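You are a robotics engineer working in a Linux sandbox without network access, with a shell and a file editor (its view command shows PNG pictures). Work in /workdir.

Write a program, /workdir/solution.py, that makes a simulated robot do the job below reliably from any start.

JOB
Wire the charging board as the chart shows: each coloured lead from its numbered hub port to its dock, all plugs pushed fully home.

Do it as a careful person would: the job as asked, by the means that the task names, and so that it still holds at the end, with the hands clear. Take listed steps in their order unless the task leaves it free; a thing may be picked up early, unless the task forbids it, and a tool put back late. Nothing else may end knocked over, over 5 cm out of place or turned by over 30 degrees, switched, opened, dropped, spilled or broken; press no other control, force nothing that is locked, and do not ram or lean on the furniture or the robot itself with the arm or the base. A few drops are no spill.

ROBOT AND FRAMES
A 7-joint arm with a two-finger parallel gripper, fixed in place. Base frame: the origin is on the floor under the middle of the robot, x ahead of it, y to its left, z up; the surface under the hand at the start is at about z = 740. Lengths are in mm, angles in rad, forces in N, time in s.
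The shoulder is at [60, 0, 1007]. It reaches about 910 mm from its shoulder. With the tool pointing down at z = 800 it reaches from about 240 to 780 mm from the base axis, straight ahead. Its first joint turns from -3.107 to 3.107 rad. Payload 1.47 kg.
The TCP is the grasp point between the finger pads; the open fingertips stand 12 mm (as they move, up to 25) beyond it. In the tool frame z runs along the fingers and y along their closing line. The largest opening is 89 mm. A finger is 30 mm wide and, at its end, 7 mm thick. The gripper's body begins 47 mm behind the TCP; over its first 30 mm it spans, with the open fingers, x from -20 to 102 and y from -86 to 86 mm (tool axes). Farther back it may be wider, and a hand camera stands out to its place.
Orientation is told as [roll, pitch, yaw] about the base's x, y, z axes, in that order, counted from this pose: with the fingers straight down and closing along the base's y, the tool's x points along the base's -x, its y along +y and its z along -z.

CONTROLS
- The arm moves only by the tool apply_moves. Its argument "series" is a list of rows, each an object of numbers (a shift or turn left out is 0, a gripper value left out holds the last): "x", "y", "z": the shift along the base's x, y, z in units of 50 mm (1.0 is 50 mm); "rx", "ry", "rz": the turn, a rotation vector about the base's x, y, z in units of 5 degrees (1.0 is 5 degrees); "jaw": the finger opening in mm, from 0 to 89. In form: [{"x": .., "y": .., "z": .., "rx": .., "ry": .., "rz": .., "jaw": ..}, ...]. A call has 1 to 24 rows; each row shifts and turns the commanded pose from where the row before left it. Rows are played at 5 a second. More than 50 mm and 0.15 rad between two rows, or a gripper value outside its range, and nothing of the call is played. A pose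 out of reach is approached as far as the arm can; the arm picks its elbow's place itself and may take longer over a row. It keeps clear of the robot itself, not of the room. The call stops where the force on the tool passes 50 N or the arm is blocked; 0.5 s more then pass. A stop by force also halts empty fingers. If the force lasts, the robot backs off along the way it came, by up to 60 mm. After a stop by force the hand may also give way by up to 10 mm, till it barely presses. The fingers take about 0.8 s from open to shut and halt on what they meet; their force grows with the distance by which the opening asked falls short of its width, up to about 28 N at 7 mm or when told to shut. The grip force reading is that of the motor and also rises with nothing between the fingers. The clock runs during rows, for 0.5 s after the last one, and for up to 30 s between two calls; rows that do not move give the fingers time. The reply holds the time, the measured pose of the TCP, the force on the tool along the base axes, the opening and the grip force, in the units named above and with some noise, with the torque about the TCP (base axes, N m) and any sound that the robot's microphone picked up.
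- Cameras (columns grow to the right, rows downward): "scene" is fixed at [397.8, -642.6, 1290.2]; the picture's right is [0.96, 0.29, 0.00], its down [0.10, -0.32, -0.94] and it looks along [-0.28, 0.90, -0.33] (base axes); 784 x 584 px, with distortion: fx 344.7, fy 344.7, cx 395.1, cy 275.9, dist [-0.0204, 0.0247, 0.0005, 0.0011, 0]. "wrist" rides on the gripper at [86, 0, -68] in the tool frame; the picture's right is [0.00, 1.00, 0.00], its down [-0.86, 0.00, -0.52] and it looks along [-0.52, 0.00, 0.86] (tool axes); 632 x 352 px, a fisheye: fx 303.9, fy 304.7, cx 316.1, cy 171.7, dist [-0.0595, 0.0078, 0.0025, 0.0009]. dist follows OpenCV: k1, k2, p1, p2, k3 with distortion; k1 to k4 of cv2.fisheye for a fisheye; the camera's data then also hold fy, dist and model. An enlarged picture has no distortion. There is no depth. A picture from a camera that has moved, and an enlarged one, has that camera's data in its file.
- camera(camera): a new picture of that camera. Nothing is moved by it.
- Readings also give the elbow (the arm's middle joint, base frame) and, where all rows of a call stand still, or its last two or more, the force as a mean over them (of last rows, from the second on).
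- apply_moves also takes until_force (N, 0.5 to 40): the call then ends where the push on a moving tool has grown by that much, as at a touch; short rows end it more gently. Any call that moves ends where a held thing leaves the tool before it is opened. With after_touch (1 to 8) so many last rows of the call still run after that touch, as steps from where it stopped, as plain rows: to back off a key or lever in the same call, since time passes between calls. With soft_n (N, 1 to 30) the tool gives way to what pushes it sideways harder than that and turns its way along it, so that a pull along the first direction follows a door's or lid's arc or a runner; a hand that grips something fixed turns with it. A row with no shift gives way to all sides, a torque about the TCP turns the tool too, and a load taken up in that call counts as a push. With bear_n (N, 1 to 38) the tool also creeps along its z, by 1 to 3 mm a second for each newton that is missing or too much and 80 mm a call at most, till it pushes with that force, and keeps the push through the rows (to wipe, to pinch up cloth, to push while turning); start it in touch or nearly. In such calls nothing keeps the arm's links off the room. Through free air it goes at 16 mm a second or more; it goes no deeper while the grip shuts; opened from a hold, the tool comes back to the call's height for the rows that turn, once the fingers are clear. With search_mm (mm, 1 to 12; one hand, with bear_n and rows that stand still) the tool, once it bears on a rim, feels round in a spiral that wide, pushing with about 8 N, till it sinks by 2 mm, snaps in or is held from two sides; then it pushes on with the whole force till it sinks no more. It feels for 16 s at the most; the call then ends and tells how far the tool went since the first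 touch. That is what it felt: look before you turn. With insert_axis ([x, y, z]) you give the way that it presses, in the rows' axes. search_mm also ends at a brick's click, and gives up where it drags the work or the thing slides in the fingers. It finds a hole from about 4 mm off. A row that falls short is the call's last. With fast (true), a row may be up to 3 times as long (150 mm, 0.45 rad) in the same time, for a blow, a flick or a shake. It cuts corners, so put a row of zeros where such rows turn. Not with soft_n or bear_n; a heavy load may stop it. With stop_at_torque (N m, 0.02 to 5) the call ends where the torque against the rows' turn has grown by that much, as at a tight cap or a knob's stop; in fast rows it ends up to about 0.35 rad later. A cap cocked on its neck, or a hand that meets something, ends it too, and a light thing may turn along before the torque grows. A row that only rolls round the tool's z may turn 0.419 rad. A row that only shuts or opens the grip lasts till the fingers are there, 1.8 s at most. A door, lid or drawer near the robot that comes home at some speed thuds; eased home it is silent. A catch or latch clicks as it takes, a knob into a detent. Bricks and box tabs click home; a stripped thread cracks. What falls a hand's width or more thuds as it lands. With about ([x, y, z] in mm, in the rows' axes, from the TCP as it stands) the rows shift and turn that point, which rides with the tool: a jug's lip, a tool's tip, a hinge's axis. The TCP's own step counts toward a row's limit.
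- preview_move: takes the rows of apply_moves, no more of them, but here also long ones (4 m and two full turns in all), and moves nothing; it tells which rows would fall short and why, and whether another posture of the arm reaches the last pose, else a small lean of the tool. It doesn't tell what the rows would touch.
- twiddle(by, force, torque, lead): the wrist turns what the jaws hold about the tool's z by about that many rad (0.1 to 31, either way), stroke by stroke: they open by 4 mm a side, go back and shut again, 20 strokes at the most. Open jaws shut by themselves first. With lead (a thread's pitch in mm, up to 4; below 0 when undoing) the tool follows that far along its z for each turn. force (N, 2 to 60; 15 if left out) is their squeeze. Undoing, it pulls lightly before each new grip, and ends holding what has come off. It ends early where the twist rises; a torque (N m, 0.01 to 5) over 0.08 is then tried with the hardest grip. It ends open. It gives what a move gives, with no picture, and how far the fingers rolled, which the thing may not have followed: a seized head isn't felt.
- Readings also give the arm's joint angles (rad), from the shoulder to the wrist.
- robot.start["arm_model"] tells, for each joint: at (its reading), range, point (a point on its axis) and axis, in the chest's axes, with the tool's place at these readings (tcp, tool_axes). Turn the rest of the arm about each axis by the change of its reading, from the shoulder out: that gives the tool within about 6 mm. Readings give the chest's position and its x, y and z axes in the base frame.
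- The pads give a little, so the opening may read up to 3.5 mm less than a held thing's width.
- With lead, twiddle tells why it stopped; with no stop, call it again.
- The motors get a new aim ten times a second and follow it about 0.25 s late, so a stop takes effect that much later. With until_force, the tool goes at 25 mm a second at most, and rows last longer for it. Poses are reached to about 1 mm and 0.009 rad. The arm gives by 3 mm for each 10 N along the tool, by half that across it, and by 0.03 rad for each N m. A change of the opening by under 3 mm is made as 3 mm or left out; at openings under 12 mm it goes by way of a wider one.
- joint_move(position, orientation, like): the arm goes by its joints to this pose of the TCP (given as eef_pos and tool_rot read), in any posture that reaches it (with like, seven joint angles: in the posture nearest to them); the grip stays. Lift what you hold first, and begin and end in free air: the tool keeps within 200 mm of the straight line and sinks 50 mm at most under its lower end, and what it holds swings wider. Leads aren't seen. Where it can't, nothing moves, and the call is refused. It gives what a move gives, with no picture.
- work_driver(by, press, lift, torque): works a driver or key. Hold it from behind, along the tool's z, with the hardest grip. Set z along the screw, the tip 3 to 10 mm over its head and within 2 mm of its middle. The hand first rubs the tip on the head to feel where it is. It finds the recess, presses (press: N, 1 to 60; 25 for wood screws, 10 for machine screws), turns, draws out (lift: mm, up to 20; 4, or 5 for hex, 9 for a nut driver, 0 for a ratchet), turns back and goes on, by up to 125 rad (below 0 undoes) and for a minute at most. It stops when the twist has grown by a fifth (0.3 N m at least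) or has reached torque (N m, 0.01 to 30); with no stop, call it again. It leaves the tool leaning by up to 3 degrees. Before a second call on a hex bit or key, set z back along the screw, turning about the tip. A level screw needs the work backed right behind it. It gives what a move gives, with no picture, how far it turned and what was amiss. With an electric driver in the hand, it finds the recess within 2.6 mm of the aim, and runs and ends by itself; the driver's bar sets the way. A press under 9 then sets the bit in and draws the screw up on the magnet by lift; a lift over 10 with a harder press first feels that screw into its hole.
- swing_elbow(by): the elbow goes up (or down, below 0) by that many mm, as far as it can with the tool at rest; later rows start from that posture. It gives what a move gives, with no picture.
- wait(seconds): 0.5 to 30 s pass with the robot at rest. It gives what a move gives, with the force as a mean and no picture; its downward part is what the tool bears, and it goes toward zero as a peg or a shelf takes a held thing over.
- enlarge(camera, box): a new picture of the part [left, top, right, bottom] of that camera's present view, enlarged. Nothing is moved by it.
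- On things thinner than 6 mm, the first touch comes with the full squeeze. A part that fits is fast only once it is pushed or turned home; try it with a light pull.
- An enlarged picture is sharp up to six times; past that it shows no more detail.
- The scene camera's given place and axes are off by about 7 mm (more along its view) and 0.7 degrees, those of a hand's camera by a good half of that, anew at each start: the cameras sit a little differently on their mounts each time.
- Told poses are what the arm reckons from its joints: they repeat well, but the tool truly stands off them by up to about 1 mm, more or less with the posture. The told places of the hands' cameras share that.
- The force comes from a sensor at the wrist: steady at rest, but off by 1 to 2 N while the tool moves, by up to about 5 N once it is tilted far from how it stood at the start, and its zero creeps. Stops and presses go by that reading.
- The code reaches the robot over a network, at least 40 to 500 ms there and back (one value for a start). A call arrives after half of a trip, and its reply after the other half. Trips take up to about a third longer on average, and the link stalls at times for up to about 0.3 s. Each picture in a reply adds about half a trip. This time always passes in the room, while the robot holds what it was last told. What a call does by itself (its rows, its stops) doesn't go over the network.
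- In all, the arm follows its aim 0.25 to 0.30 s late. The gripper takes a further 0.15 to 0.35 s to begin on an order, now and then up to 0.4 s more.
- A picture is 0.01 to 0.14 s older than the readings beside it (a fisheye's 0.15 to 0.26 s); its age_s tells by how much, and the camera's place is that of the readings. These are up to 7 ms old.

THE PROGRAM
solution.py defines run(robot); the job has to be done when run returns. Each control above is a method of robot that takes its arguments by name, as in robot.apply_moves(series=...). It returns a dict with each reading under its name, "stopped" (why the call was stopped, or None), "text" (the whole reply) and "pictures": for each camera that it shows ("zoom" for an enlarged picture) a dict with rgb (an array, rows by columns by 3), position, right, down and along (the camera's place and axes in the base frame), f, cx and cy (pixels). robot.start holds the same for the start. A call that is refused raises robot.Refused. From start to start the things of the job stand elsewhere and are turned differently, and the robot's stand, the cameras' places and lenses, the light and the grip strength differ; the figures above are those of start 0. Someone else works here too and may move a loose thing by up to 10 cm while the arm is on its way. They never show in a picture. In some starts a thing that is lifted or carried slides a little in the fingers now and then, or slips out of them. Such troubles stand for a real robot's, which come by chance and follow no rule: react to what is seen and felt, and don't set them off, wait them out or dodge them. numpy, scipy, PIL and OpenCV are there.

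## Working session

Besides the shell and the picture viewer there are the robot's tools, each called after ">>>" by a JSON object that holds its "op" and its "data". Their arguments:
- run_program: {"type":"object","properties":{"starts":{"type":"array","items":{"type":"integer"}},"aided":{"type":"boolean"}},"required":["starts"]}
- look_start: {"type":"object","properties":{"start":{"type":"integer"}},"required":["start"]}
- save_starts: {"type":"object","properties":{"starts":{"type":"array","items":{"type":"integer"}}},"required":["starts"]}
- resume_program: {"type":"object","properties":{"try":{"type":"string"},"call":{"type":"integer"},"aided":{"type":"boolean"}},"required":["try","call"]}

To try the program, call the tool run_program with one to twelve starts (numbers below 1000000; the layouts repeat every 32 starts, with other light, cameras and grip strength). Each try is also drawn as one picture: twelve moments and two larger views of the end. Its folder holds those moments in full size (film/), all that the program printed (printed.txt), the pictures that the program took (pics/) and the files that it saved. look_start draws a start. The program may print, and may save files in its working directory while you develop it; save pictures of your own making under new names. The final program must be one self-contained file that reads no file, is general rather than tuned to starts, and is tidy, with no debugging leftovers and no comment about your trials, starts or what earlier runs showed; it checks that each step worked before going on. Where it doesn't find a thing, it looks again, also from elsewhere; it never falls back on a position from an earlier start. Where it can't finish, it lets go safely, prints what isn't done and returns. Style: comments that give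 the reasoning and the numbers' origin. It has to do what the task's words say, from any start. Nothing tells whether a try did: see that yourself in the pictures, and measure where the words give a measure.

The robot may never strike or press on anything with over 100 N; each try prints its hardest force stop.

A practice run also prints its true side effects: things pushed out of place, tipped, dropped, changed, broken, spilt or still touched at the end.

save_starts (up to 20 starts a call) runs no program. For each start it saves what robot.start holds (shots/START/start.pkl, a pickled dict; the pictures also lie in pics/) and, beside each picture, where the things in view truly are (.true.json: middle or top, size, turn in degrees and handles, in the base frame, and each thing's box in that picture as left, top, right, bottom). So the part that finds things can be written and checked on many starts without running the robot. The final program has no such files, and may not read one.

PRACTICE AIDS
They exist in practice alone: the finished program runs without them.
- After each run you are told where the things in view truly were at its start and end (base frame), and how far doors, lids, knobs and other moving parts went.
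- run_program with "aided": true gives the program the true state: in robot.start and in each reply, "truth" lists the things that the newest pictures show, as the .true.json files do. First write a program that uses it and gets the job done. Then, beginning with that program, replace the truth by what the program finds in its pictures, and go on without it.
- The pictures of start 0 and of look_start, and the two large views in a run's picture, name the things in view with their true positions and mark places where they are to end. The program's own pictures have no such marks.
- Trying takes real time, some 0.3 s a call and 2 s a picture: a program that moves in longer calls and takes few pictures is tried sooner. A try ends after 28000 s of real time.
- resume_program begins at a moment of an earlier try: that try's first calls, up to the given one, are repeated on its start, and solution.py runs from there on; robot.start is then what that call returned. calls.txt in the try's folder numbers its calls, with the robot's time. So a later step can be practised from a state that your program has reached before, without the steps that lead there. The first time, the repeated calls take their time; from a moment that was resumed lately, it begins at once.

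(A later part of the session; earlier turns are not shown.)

View /workdir/dev/v2.jpg

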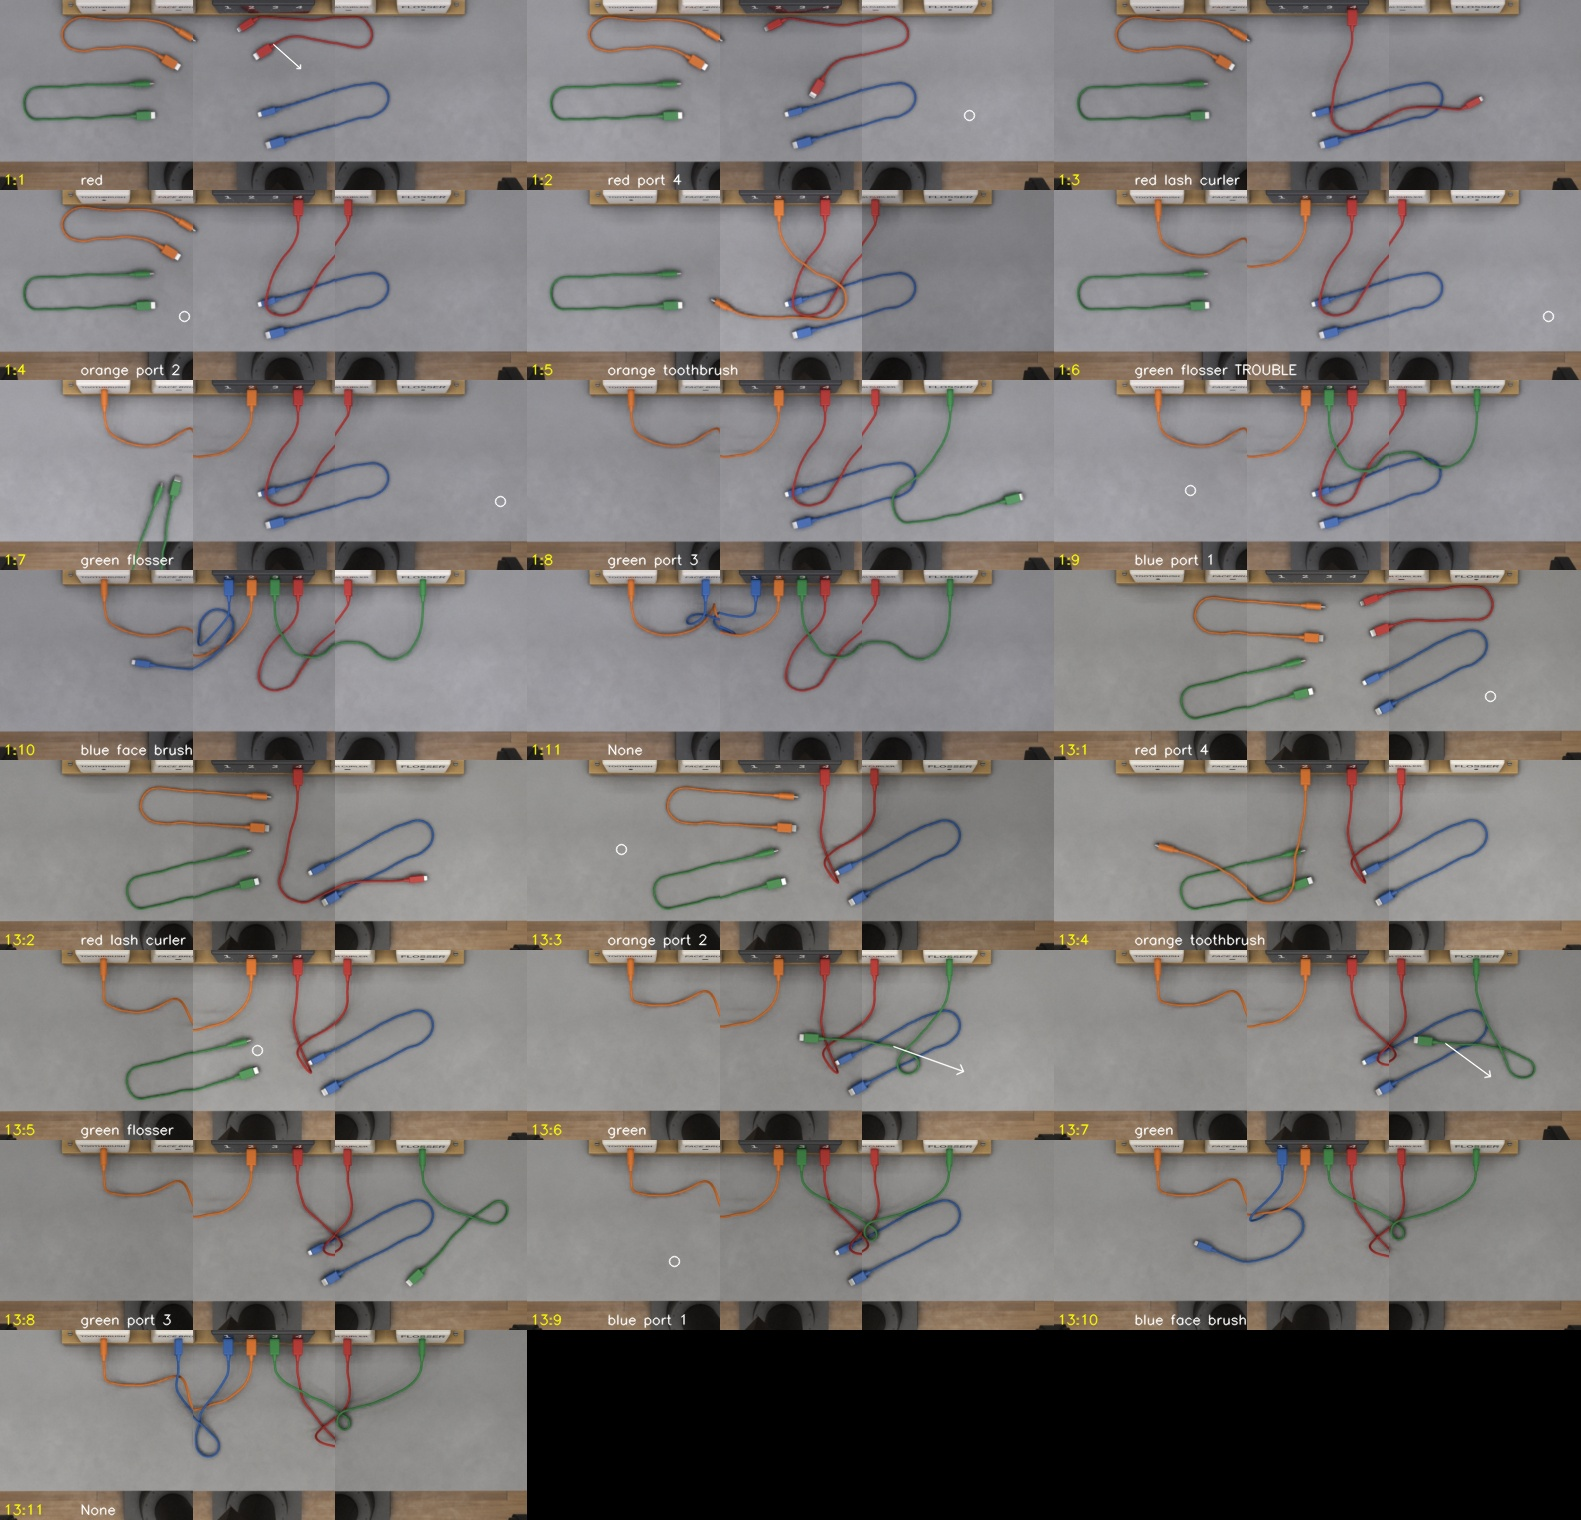

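View /workdir/dev/v.jpg

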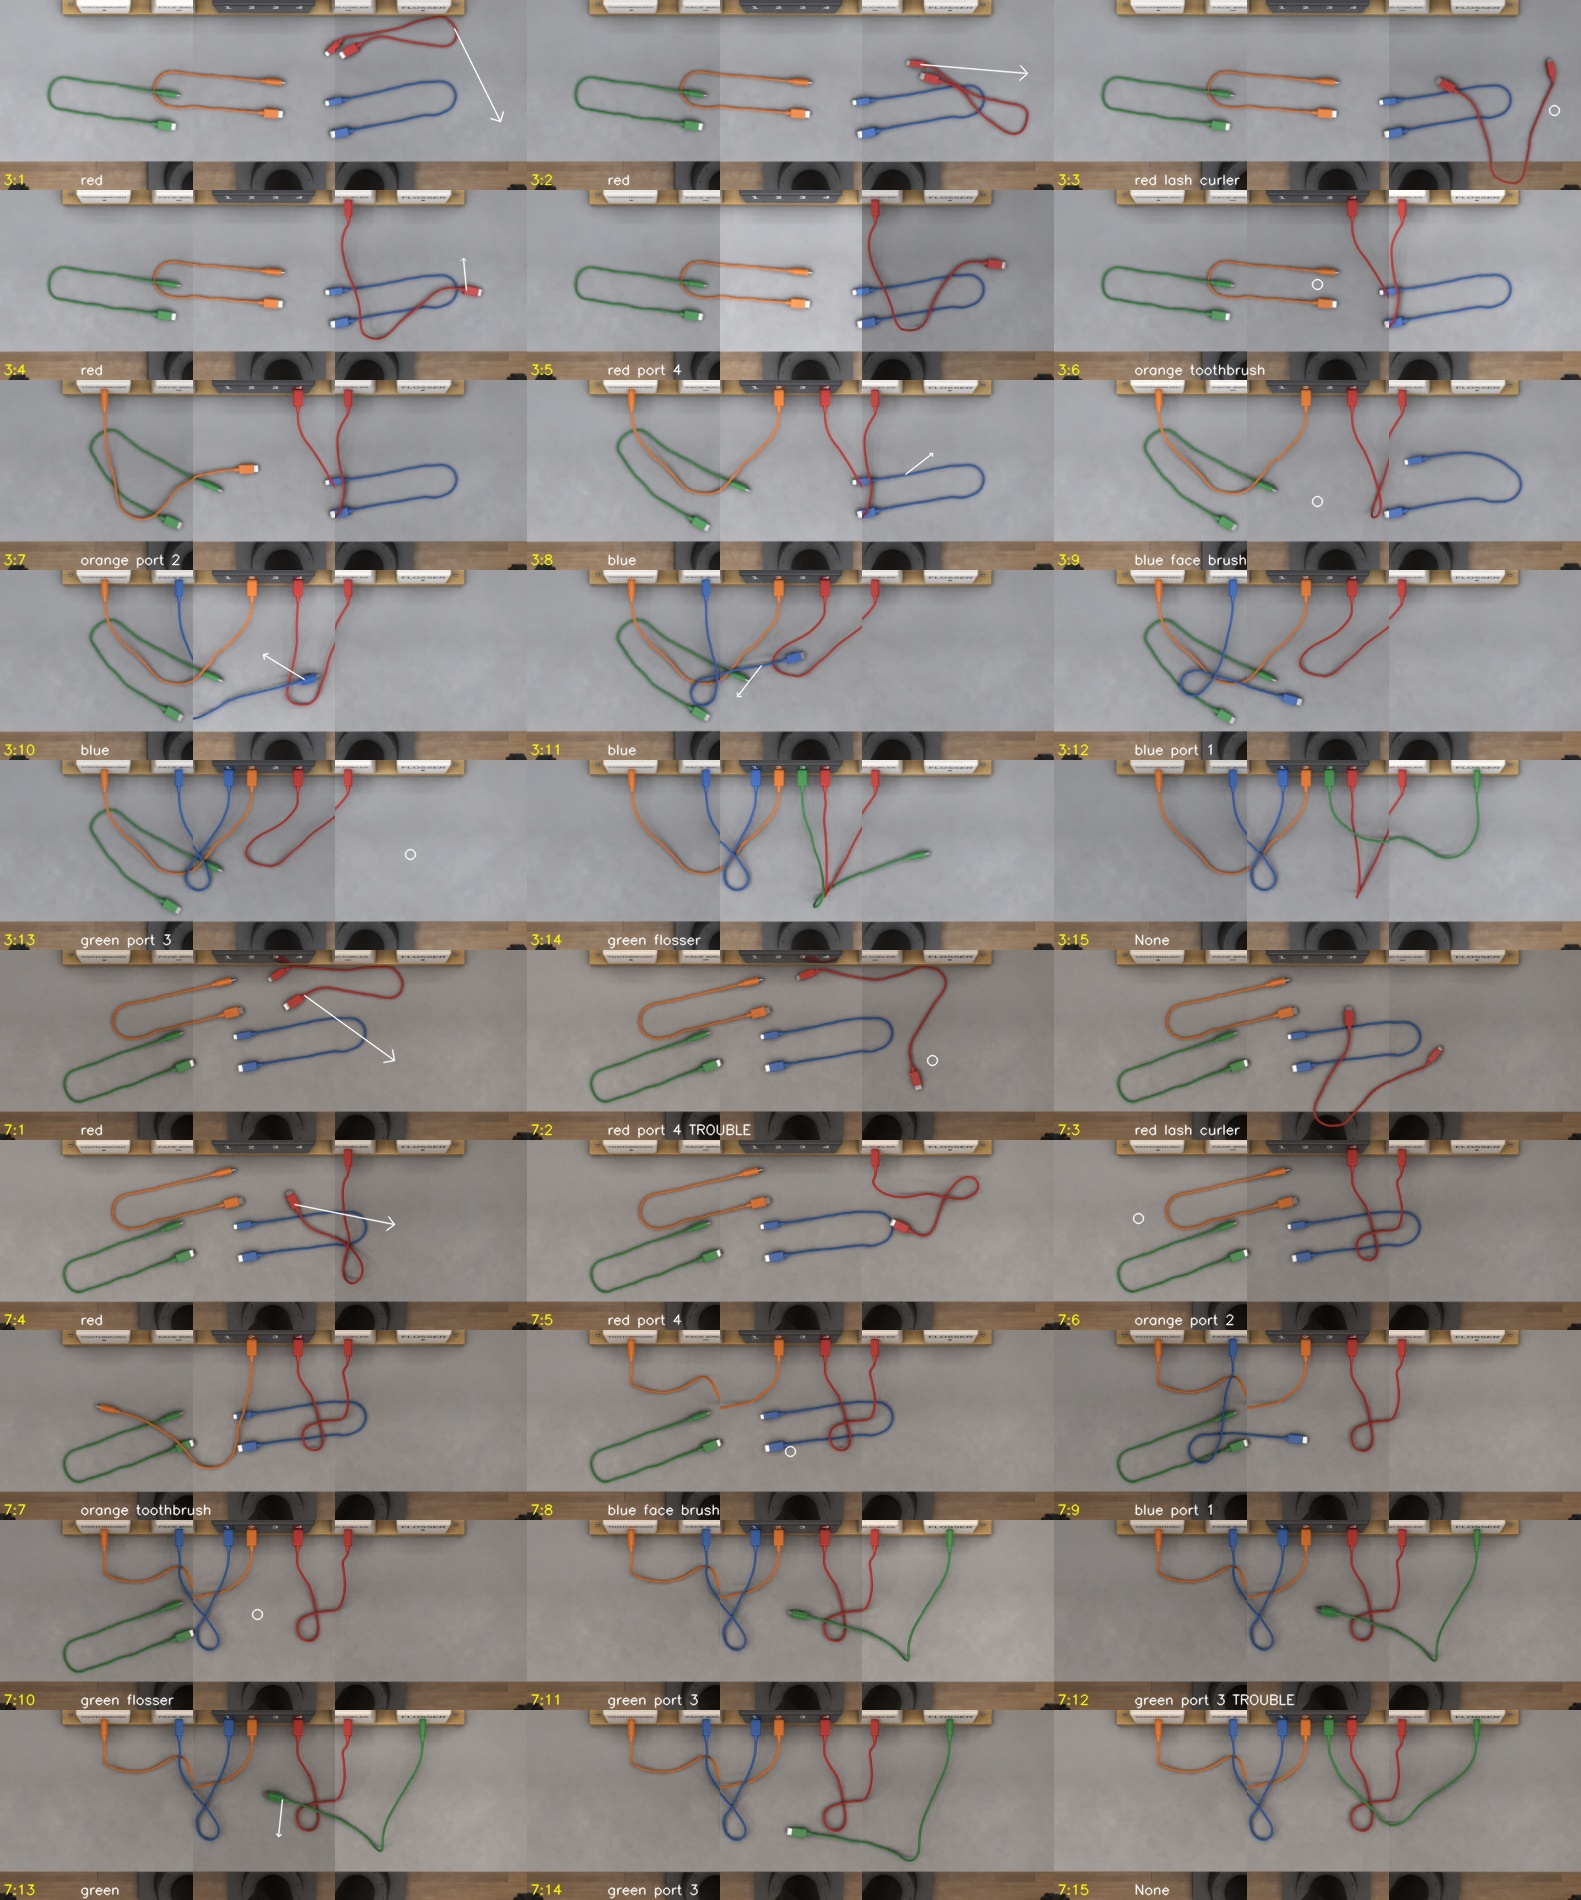

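```bash
cd /workdir; STEP=1.9 C=3 python3 dev/sv.py 20; awk '/^--- /{k=$2} k>=9' runs/020_start20/log.txt | grep -v '^@' | cut -c1-220 | head -170
```

```text
--- 9 t=848 edge -277.0 next: green; seated 0.97/+1.3/0 0.96/+1.9/-0 0.97/+1.5/1 0.95/+1.7/-1 0.94/+0.3/-0 0.87/+1.2/0 0.86/+2.3/-0 
    gA:14,-140,82(0.95S)
connect green plug for port 3
  hover USB-A 0.96 [  13.3 -140.9  749.2] [-1.   0.2 -0.9] [ -1.5 116.2]
  touch -0.3 [ 0.5  0.4 -0.3]
  grip 10.1 27.7
  tip over -0.8
--- 10 t=885 edge -277.0 next: green; seated 0.96/+1.2/-0 0.96/+2.2/-1 0.99/+1.6/-0 0.92/+2.3/-1 0.95/-0.2/-1 0.86/+0.7/0 0.87/+2.0/-0 
    gA:18,-137,78(0.98S)
connect green plug for port 3
  hover USB-A 0.96 [  17.8 -137.5  749.5] [-0.9  0.  -0.1] [ -1.9 120.4]
  touch 0.2 [0.2 0.1 0.2]
  grip 17.2 28.0
  tip over 0.8
--- 11 t=922 edge -277.0 next: green; seated 0.98/+1.0/-0 0.96/+2.2/-0 0.97/+1.5/1 0.93/+2.2/-1 0.96/+0.5/-0 0.86/+1.1/0 0.80/+1.3/2 
    gA:20,-129,73(0.99)
connect green plug for port 3
  hover USB-A 0.67 [  18.4 -128.7  746. ] [-1.1  1.9  1.1] [  0.8 -12.9]
  touch -0.2 [-0.3 -0.5 -0.2]
  grip 19.5 28.2
TROUBLE the grip on the green plug reads 19.5 mm
--- 12 t=954 edge -277.0 next: green; seated 0.98/+1.1/-0 0.95/+2.1/-1 0.97/+1.5/-0 0.95/+2.0/-2 0.94/+0.1/-1 0.86/+1.2/1 0.87/+1.8/2 
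    gA:21,-129,73(0.99)
draw out green plug for flosser [299.5   0.1 779.9]
  landing [ -10. -150.  740.] room 71 chord 329
  sight 0.00 [ 31.3  -0.  -26.3] [-0. -0.  0.] -0.0 None 0.0 [ 0.1  0.5  0.3  1.9 -0.2  0.6  2.9]
TROUBLE the green plug for flosser has slid in the fingers
--- 13 t=1054 edge -277.0 next: green; seated 0.98/+1.7/-0 0.95/+2.2/-0 0.97/+2.0/0 0.92/+2.2/0 0.95/-1.1/-2 0.87/+0.8/-0 0.86/+2.1/2 
    gB:? gA:21,-129,73(0.98)
draw out green plug for flosser [298.7  -1.1 779.9]
  sight 0.20 [ 25.6  -2.3 -24.4] [-5.8 -2.3  2.9] 3.0 None 0.0 [ 0.2  0.5  0.3  1.9 -0.1  0.6  2.9]
TROUBLE the green plug for flosser has slid in the fingers
--- 14 t=1097 edge -277.0 next: green; seated 0.98/+1.1/-0 0.95/+1.8/-0 0.97/+1.5/0 0.93/+1.7/-0 0.96/-1.5/-2 0.88/+0.9/1 0.88/+1.6/2 
    gB:? gA:22,-129,73(0.99)
draw out green plug for flosser [299.1  -1.5 779.9]
  stop [299.8 -50.2 802.4] [ 0.5 -0.3  0.2] 0.0 stopped in row 3: the force on the tool changed by as much as was aske
TROUBLE the lead slipped out of the fingers
--- 15 t=1138 edge -277.0 next: green; seated 0.97/+1.1/-0 0.96/+2.6/-0 0.97/+1.5/-0 0.93/+2.5/-1 0.96/-2.3/-2 0.86/+0.9/0 0.87/+2.4/2 
    gB:? gA:21,-128,73(0.98)
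draw out green plug for flosser [299.2  -2.3 779.9]
  stop [300.1 -51.  802.9] [0.6 0.2 0.5] 0.0 stopped in row 3: the force on the tool changed by as much as was aske
TROUBLE the lead slipped out of the fingers
--- 16 t=1179 edge -277.0 next: green; seated 0.98/+0.7/-0 0.96/+2.0/-0 0.96/+0.9/0 0.93/+2.0/-0 0.96/-3.2/-2 0.88/+0.7/-0 0.84/+1.5/2 
    gB:? gA:21,-129,73(0.99)
draw out green plug for flosser [299.2  -3.2 779.9]
  sight 0.00 [ 31.1   0.  -26.9] [-0.  0.  0.] -0.1 None 0.0 [ 0.2  0.5  0.3  1.9 -0.1  0.6  2.9]
TROUBLE the green plug for flosser has slid in the fingers
--- 17 t=1220 edge -277.0 next: green; seated 0.99/+0.9/-0 0.96/+1.6/-1 0.98/+1.3/-0 0.96/+1.6/-1 0.90/-4.8/-2 0.87/+1.3/1 0.84/+1.1/2 
    gB:? gA:22,-128,71(0.99)
draw out green plug for flosser [299.3  -4.8 779.9]
TROUBLE the grip on the green plug reads 0.0 mm
--- 18 t=1252 edge -277.0 next: green; seated 0.97/+1.1/-0 0.95/+2.4/-1 0.97/+1.2/1 0.94/+2.5/-1 0.86/-5.4/-2 0.90/+0.9/0 0.85/+2.3/2 
    gB:? gA:22,-128,72(0.97)
draw out green plug for flosser [298.9  -5.4 779.9]
TROUBLE the grip on the green plug reads 0.0 mm
--- 19 t=1282 edge -277.0 next: green; seated 0.97/+1.3/0 0.96/+2.0/-0 0.98/+1.7/1 0.91/+2.2/-1 0.83/-4.0/-4 0.86/+0.9/0 0.84/+1.2/2 
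    gB:? gA:22,-128,72(0.99)
draw out green plug for flosser [298.9  -4.  779.9]
TROUBLE the grip on the green plug reads 0.0 mm
--- 20 t=1311 edge -277.0 next: green; seated 0.98/+0.7/-0 0.96/+1.7/-0 0.99/+1.3/1 0.93/+1.8/-0 0.84/-4.6/-4 0.85/+0.6/0 0.82/+1.1/2 
    gB:? gA:22,-128,72(0.97)
draw out green plug for flosser [299.1  -4.6 780. ]
TROUBLE the grip on the green plug reads 0.0 mm
--- 21 t=1341 edge -277.0 next: green; seated 0.96/+1.4/-0 0.96/+2.1/-0 0.98/+1.6/1 0.94/+2.0/-1 0.86/-6.6/-3 0.86/+0.9/0 0.85/+1.8/2 
    gB:? gA:22,-128,72(0.98)
draw out green plug for flosser [298.7  -6.6 779.8]
TROUBLE the grip on the green plug reads 0.0 mm
--- 22 t=1370 edge -277.0 next: green; seated 0.97/+1.3/-0 0.96/+2.0/-1 0.98/+1.4/-0 0.93/+2.0/-2 0.82/-4.9/-5 0.86/+1.3/-0 0.88/+1.8/2 
    gB:? gA:22,-128,71(0.97)
draw out green plug for flosser [299.1  -4.9 780. ]
TROUBLE the grip on the green plug reads 0.0 mm
--- 23 t=1399 edge -277.0 next: green; seated 0.96/+1.2/-0 0.95/+1.7/-0 0.98/+1.5/0 0.96/+1.7/-0 0.82/-7.8/-4 0.87/+0.9/0 0.86/+1.8/2 
    gB:? gA:23,-127,70(0.97)
draw out green plug for flosser [298.8  -7.8 780. ]
TROUBLE the grip on the green plug reads 0.0 mm
--- 24 t=1429 edge -277.0 next: green; seated 0.98/+1.0/0 0.96/+2.3/-1 0.98/+1.2/1 0.93/+2.3/-2 0.84/-5.8/-8 0.88/+1.1/0 0.84/+1.6/2 
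    gB:? gA:23,-127,70(0.98)
draw out green plug for flosser [298.4  -5.8 779.9]
TROUBLE the grip on the green plug reads 0.0 mm
--- 25 t=1458 edge -277.0 next: green; seated 0.98/+1.2/-0 0.96/+1.9/-0 0.97/+1.6/0 0.96/+1.7/-0 0.87/+1.1/0 0.85/+1.1/2 POP
    gB:293,-13,-18(0.98) gA:22,-128,70(0.99)
pull [286.5 -34.1 740. ] -2 22 [ 310. -140.  740.]
  touch 9.5 [0.7 0.5 9.5]
TROUBLE the fingers met something 10 mm above the table
--- 26 t=1487 edge -277.0 next: green; seated 0.98/+1.0/0 0.96/+2.1/-1 0.97/+1.2/1 0.92/+2.0/-1 0.87/+1.1/1 0.88/+1.6/2 POP
    gB:291,-21,-22(0.96) gA:23,-125,68(0.97)
pull [268.2 -74.5 740. ] -22 14 [ 300. -160.  740.]
  touch -0.2 [ 0.3 -0.2 -0.2]
  grip 3.1 28.4
--- 27 t=1528 edge -277.0 next: green; seated 0.98/+1.3/0 0.95/+1.7/-1 0.97/+1.6/-0 0.95/+1.8/-2 0.86/+1.1/0 0.84/+0.9/1 POP
    gB:313,-104,-14(0.94) gA:25,-125,58(0.97)
connect green plug for flosser
  hover barrel 0.93 [ 313.7 -102.6  746.4] [1.4 0.2 0.9] [5.1 0.8]
  touch -0.1 [ 0.2  0.7 -0.2]
  grip 11.7 27.2
  sight 0.90 [ 31.1   0.1 -22.5] [0.  0.1 1.6] 2.6 [ 0.   0.  -0.4] 11.7 [ 0.4  0.6  0.1  1.8 -0.   0.7  2.8]
  face [-0.3  1.5  7.4] -2.8
  push [ 0.3 -1.2 -0.5] -1.2/-0 0.3/0 0.8/2 0.9/7 0.8/11 0.9/15 end [-0.8  0.9  0.6] [0.7 0.1 0.2]
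  sight 0.94 [ 30.8  -0.2 -22.4] [-0.3 -0.3  0.1] 1.8 [0. 0. 0.] 11.7 [ 0.4  0.6  0.   1.8 -0.   0.8  2.8]
  face [-0.5  1.3  7.1] -3.3
  push [ 0.  -1.4 -1. ] -1.4/-0 0.1/0 0.7/2 0.9/5 0.9/12 1.6/13 1.6/17 4.4/15 4.9/18 5.3/21 5.7/24 9.5/19* end [-0.1  9.4  0.7] [ 2.2  1.2 -2. ]
--- 28 t=1634 edge -277.0 next: green; seated 0.98/+1.1/-0 0.96/+1.4/-0 0.98/+1.2/0 0.95/+1.2/-0 0.95/+0.3/-1 0.86/+1.2/0 0.82/+1.6/1 
    gA:27,-125,53(0.98)
pull [  38.4 -133.9  740. ] 71 35 [  10. -210.  740.]
  touch -0.8 [-0.3 -0.4 -0.8]
  grip 17.2 27.9
--- 29 t=1674 edge -277.0 next: green; seated 0.99/+1.3/-0 0.96/+1.4/-1 0.97/+1.5/1 0.92/+2.0/-1 0.94/+0.5/-1 0.86/+1.1/0 0.83/+1.6/1 
    gA:-5,-205,80(0.95)
connect green plug for port 3
  hover USB-A 0.96 [  -5.  -205.2  744. ] [-0.3  0.3 -0.5] [ 0.1 -0.1]
  touch -0.2 [-0.2 -0.7 -0.2]
  grip 16.8 28.0
  sight 1.00 [ 31.   -0.1 -27.7] [ 1.  -0.1  0.3] 0.4 [-0.1  0.   0.5] 17.2 [-1.3 -0.7  2.1  2.   0.9  0.8  2.7]
  face [-1.2  1.8  8.2] -3.2
  push [ 0.4 -1.7  0.4] -1.7/-0 -0.3/0 0.6/0 1.5/2 2.1/3 3.6/6 4.3/8 5.5/9 7.2/9 8.9/11* 8.9/15* end [0.1 9.  0.3] [-0.2 -0.5 -0.1]
--- 30 t=1755 edge -277.0 next: None; seated 0.98/+1.4/-0 0.97/+2.2/0 0.97/+1.6/1 0.93/+2.5/-2 0.95/-0.1/-1 0.98/+2.0/0 0.90/+0.9/0 0.82/+1.4/1 
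    
```

View /workdir/dev/v.jpg

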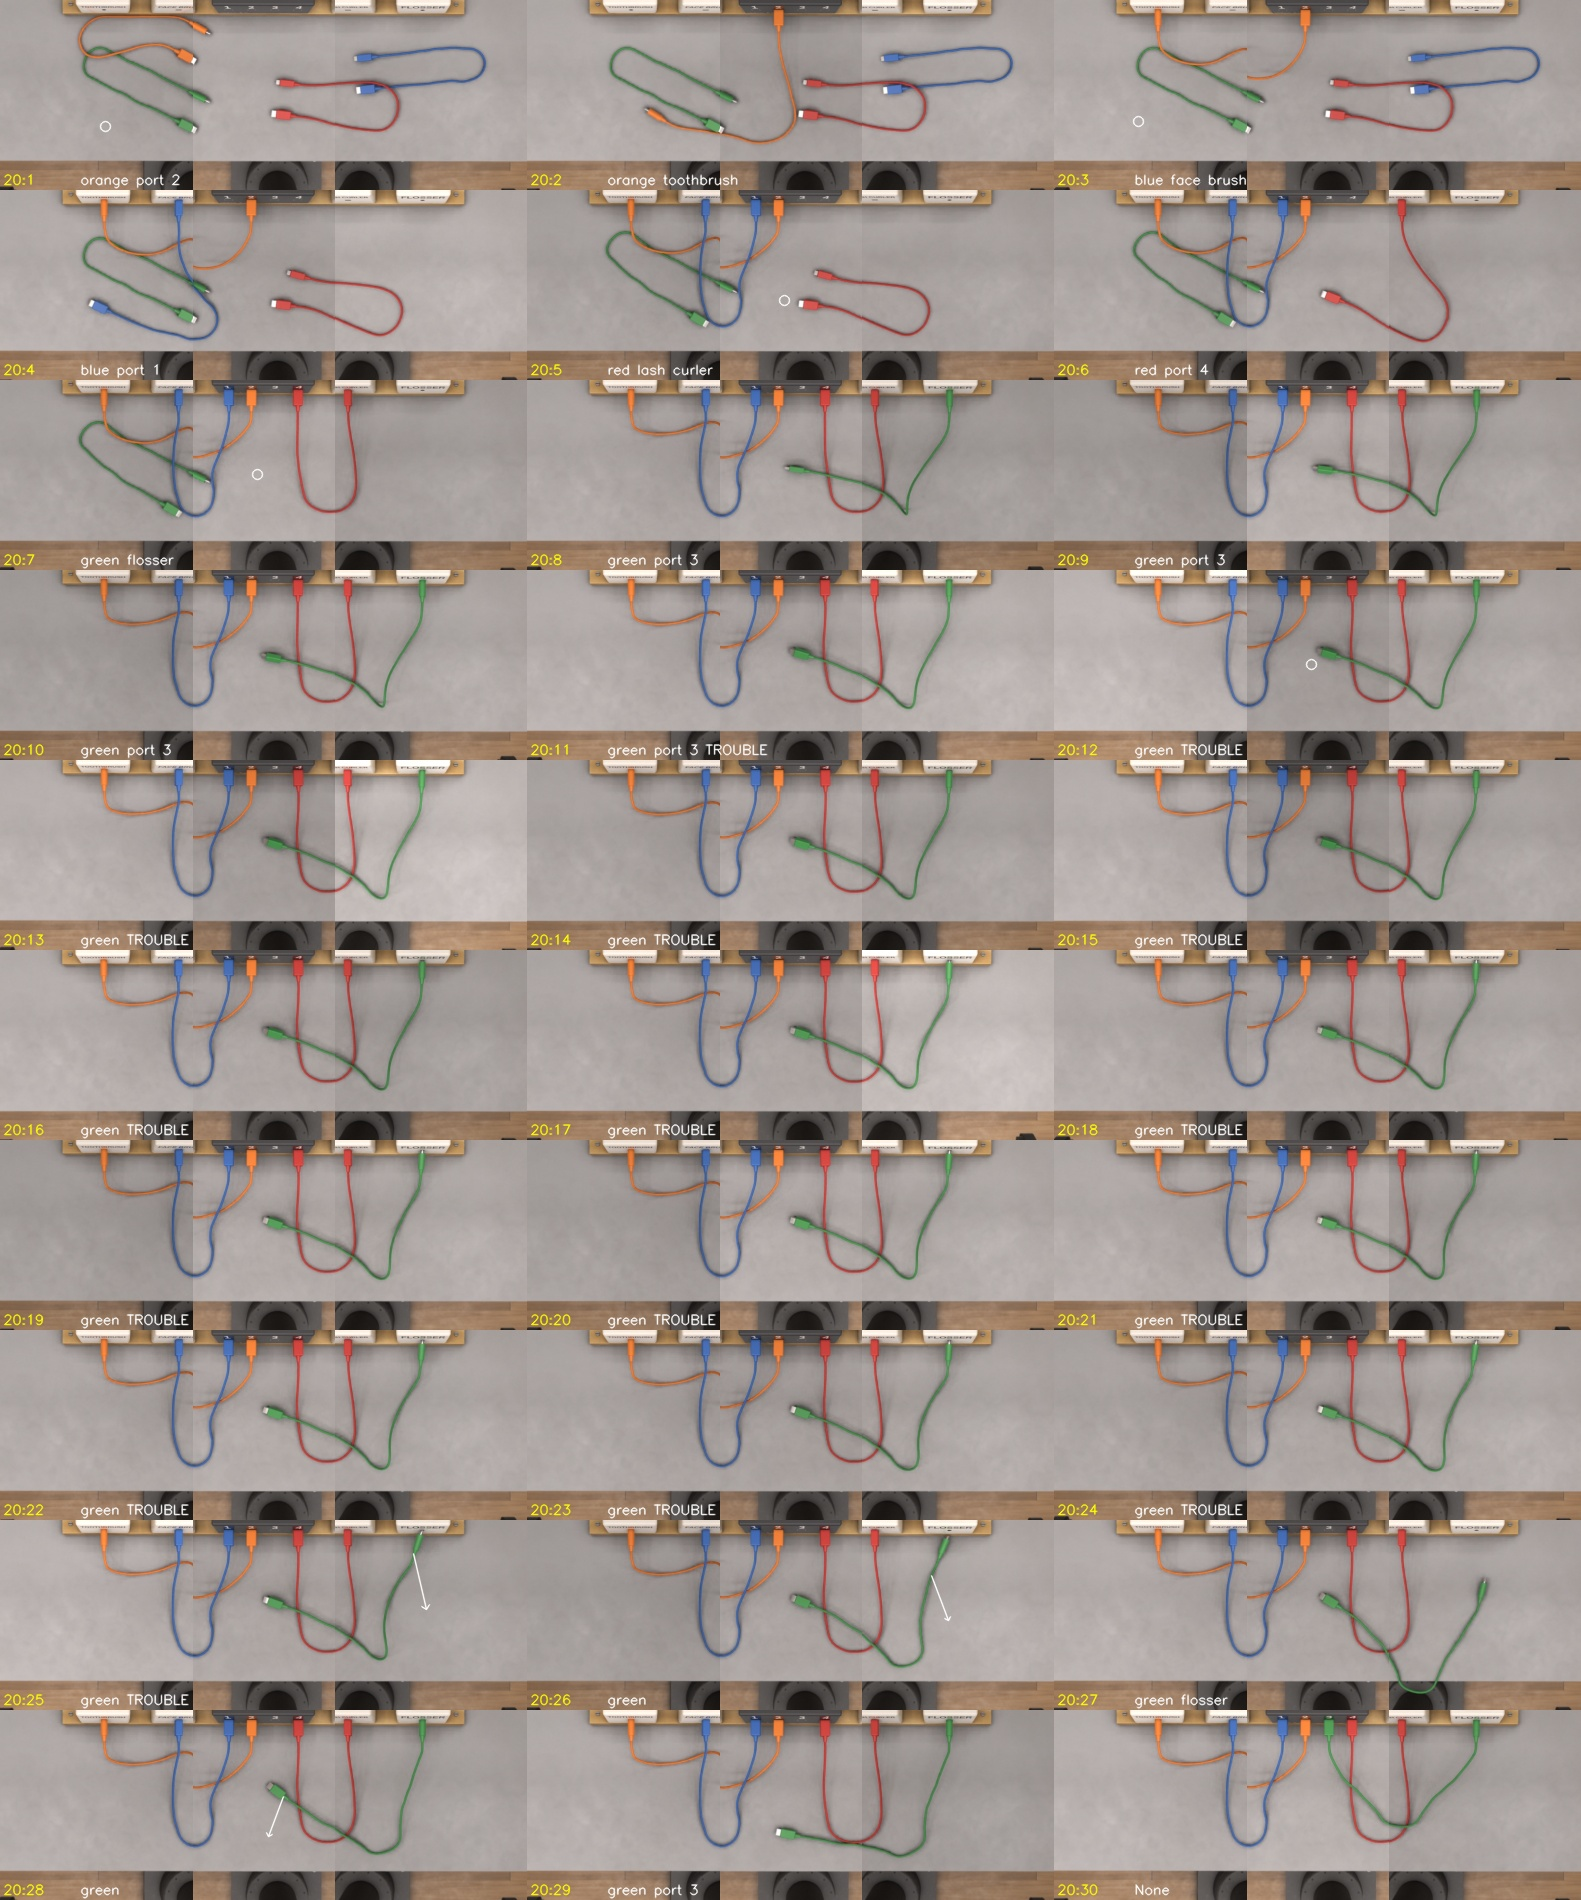

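```bash
cd /workdir; awk '/^--- /{k=$2} k==6||k==7||k==9||k==10' runs/020_start1/log.txt | grep -v '^@' | cut -c1-250; echo; awk '/^--- /{k=$2} k==2||k==11||k==12' runs/020_start7/log.txt | grep -v '^@' | cut -c1-250; awk '/^--- /{k=$2} k==8' runs/020_start20/log.txt | grep -v '^@' | cut -c1-250; grep -h -e SHORT -e '  stop' runs/020_*/log.txt | cut -c1-250
```

```text
--- 6 t=624 edge -278.0 next: green; seated 0.97/-0.0/1 0.95/+1.4/-2 0.87/+0.5/0 0.86/+1.5/-0 
    bB:9,-182,107(0.81) bA:26,-240,106(0.96) gB:-231,-130,-88(0.96) gA:-229,-189,-88(0.92)
connect green plug for flosser
  hover barrel 0.94 [-229.7 -129.8  745. ] [ 0.4 -0.8 -0.6] [-1.2  3.4]
  touch 0.1 [ 0.4  0.1 -0. ]
  grip 11.7 27.9
  landing [ 440. -210.  740.] room 68 chord 220
  SHORT [-419.2  502.4    0.3] 1.32 [2.87, 0.4, -1.88, 1.46, 0.89, 1.3, 2.32] [3.07, 0.52, -2.24, 1.64, 0.93, 1.33, 2.31] 1278.0 None
  stop [-201.  -155.1 1275.3] [ 0.8  1.2 -0.5] 11.7 
  SHORT [-419.2  502.4    0.3] 1.32 [3.07, 0.52, -2.24, 1.64, 0.93, 1.33, 2.31] [3.07, 0.52, -2.24, 1.64, 0.93, 1.33, 2.31] 1278.0 None
  stop [-201.  -155.1 1275.3] [ 0.8  1.3 -0.5] 11.7 
TROUBLE the move with the lead is held up
  SHORT [  0.    0.  455.3] None [3.07, 0.52, -2.24, 1.64, 0.93, 1.33, 2.31] [3.07, 0.52, -2.24, 1.64, 0.93, 1.33, 2.31] 1278.0 None
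  SHORT [  0.    0.  512.1] None [3.07, 0.52, -2.24, 1.64, 0.93, 1.33, 2.31] [3.07, 0.52, -2.24, 1.64, 0.93, 1.33, 2.31] 1278.0 None
  SHORT [ 18.7  16.4 195.3] None [3.07, 0.52, -2.24, 1.64, 0.93, 1.33, 2.31] [3.07, 0.52, -2.24, 1.64, 0.93, 1.33, 2.31] 1278.0 None
--- 7 t=714 edge -278.0 next: green; seated 0.98/-0.0/0 0.95/+1.3/-1 0.89/+0.4/0 0.88/+1.6/1 
    bB:23,-176,-59(0.59) bA:26,-240,105(0.96) gB:-200,-186,-20(0.97) gA:-169,-177,-15(0.97)
connect green plug for flosser
  hover barrel 0.94 [-199.8 -185.2  745.5] [ 1.   0.4 -0. ] [-1.9 -0. ]
  touch 0.2 [-0.1 -0.2  0.2]
  grip 11.7 27.8
  landing [ 450. -200.  740.] room 78 chord 219
  sight 0.94 [ 28.9   0.1 -28.3] [-1.4  0.1 -0.6] -0.8 [ 0.3  0.  -0.1] 11.2 [ 0.9  0.5 -0.5  2.   0.6  0.6  2.4]
  face [1.1 1.1 6.8] -2.9
  push [-0.6 -1.1 -0. ] -1.1/-0 -0.1/-0 0.8/1 1.4/3 3.2/5 3.7/8 4.8/11 5.2/13 7.0/13 9.6/13* 9.5/16* end [-0.1  9.5  0.2] [ 0.7 -0.4  0.1]
--- 9 t=1003 edge -278.0 next: blue; seated 0.97/-0.0/1 0.92/+1.7/-2 0.96/+0.3/0 0.96/+1.2/0 0.87/+0.6/0 0.85/+1.8/-0 
    bB:10,-182,107(0.80) bA:26,-240,105(0.98)
connect blue plug for port 1
  hover USB-A 0.96 [  25.2 -240.6  744.4] [-1.2  0.5 -0.8] [0.3 0.1]
  touch 0.1 [ 0.1 -0.6  0. ]
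  grip 16.9 27.5
  landing [-240. -180.  740.] room 80 chord 228
  sight 1.00 [ 30.2  -0.2 -26.3] [ 0.2 -0.2  1.6] 6.5 [ 0.3 -0.  -0.6] 16.9 [ 0.7  0.5  0.3  2.  -0.3  0.6 -2.6]
  sight 1.00 [ 30.9  -0.1 -26.4] [ 0.6  0.  -0.1] 2.7 [ 0.3 -0.  -0.4] 16.9 [ 0.7  0.5  0.4  1.9 -0.3  0.7 -2.6]
  face [0.4 0.9 7.6] -3.1
  push [ 0.1 -1.1 -0.3] -1.1/-0 -1.0/0 0.4/1 1.1/2 2.2/4 2.9/7 3.6/9 5.2/10 6.4/12 8.6/10* 9.0/16* end [-0.1  8.8 -0. ] [-0.5 -1.5  1.9]
--- 10 t=1154 edge -278.0 next: blue; seated 0.94/+1.5/0 0.98/+0.4/1 0.93/+1.5/-1 0.94/+0.1/-0 0.96/+1.5/-0 0.87/+0.4/0 0.85/+1.9/1 
    bB:-230,-148,82(0.98)
connect blue plug for face brush
  hover USB-C 0.96 [-230.6 -148.1  744.4] [-0.9  0.3 -0.5] [ 0.4 -0. ]
  touch 0.2 [ 0.2 -0.4  0.1]
  grip 12.7 28.4
  sight 1.00 [ 27.    0.4 -27.9] [ 0.1  0.4 -0.3] -0.6 [-0.1 -0.  -0.4] 13.3 [ 1.   0.6  0.3  1.8 -0.4  0.7 -2.4]
  face [0.3 0.3 7. ] -2.8
  push [ 0.1 -1.8 -0.6] -1.8/-0 -0.8/1 0.1/2 1.3/4 2.1/7 2.4/11 4.8/9* 6.4/10* 6.4/14* 6.4/17* end [-0.3  6.4  0.1] [-0.5 -0.5  0.2]

--- 2 t=100 edge -278.0 next: red; seated 
    bB:-36,-132,100(0.99) bA:-25,-191,101(0.96) oB:-75,-31,-76(0.95) oA:-61,-89,-76(0.98) gB:-174,-134,-70(0.96) gA:-154,-190,-70(0.96) rB:32,-17,109(0.98) rA:238,-213,-164(0.99)
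connect red plug for port 4
  hover USB-A 0.96 [ 237.  -213.4  744.8] [-0.7  0.1 -0.1] [0.4 0.1]
  touch -0.0 [-0.4  0.2  0. ]
  grip 16.7 25.2
  landing [ 270. -180.  740.] room 91 chord 252
  sight 0.98 [ 31.7  -0.5 -24.8] [ 1.3 -0.5  3.2] 7.8 [ 0.  -0.  -0.4] 16.7 [ 2.7 -0.9 -1.9  2.1 -1.1  0.9 -2.4]
  sight 1.00 [ 30.7  -0.8 -28. ] [-1.  -0.3 -3.2] -4.1 [ 0.1 -0.  -0.2] 16.7 [ 2.8 -0.9 -1.9  2.  -1.1  1.  -2.4]
  sight 0.93 [ 32.2  -0.8 -24. ] [1.5 0.  4. ] 9.2 [ 0.1 -0.  -0.4] 16.7 [ 2.8 -0.9 -1.9  2.1 -1.1  0.9 -2.4]
TROUBLE the red plug for port 4 has slid in the fingers
--- 11 t=968 edge -278.0 next: green; seated 0.97/+0.5/1 0.96/+0.8/-1 0.98/-0.0/0 0.93/+1.1/-1 0.94/-0.2/-1 0.86/-0.2/-1 0.80/+0.8/-1 
    gA:17,-151,78(0.96S)
connect green plug for port 3
  hover USB-A 0.96 [  16.4 -150.2  749.7] [ 0.2  0.5 -0.2] [ -1.6 115.5]
  touch 0.1 [-0.1 -0.6  0.1]
  grip 10.1 24.9
  tip over 0.8
--- 12 t=1007 edge -278.0 next: green; seated 0.94/+0.3/1 0.94/+1.4/-1 0.99/+0.2/0 0.93/+1.7/-1 0.98/+0.1/0 0.86/+0.2/-1 0.78/+0.9/-1 
    gA:20,-144,79(0.97)
connect green plug for port 3
  hover USB-A 0.71 [  16.9 -143.2  745.4] [-1.   2.9  0.2] [ 1.7 -4.4]
  touch 0.1 [-0.5 -0.7  0.1]
  grip 10.1 25.3
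TROUBLE the grip on the green plug reads 10.1 mm
--- 8 t=810 edge -277.0 next: green; seated 0.98/+1.1/0 0.96/+2.0/-1 0.97/+1.6/1 0.95/+2.0/-2 0.95/+0.1/-0 0.90/+1.1/0 0.87/+2.0/-0 
    gA:12,-140,82(0.99S)
connect green plug for port 3
  hover USB-A 0.95 [  10.4 -140.1  747.6] [-1.2  0.9  1.8] [ 0.2 93.8]
  touch -0.1 [-0.4  0.2 -0.1]
  grip 10.1 28.0
  tip over -0.8
  SHORT [-419.2  502.4    0.3] 1.32 [2.87, 0.4, -1.88, 1.46, 0.89, 1.3, 2.32] [3.07, 0.52, -2.24, 1.64, 0.93, 1.33, 2.31] 1278.0 None
  stop [-201.  -155.1 1275.3] [ 0.8  1.2 -0.5] 11.7 
  SHORT [-419.2  502.4    0.3] 1.32 [3.07, 0.52, -2.24, 1.64, 0.93, 1.33, 2.31] [3.07, 0.52, -2.24, 1.64, 0.93, 1.33, 2.31] 1278.0 None
  stop [-201.  -155.1 1275.3] [ 0.8  1.3 -0.5] 11.7 
  SHORT [  0.    0.  455.3] None [3.07, 0.52, -2.24, 1.64, 0.93, 1.33, 2.31] [3.07, 0.52, -2.24, 1.64, 0.93, 1.33, 2.31] 1278.0 None
  SHORT [  0.    0.  512.1] None [3.07, 0.52, -2.24, 1.64, 0.93, 1.33, 2.31] [3.07, 0.52, -2.24, 1.64, 0.93, 1.33, 2.31] 1278.0 None
  SHORT [ 18.7  16.4 195.3] None [3.07, 0.52, -2.24, 1.64, 0.93, 1.33, 2.31] [3.07, 0.52, -2.24, 1.64, 0.93, 1.33, 2.31] 1278.0 None
  stop [299.8 -50.2 802.4] [ 0.5 -0.3  0.2] 0.0 stopped in row 3: the force on the tool changed by as much as was aske
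  stop [300.1 -51.  802.9] [0.6 0.2 0.5] 0.0 stopped in row 3: the force on the tool changed by as much as was aske
  SHORT [  -0.    -0.1 -245.1] None [0.15, 0.03, 0.14, 2.42, -0.01, 0.69, -3.07] [0.15, 0.03, 0.14, 2.42, -0.01, 0.69, -3.07] 1297.9 None
```

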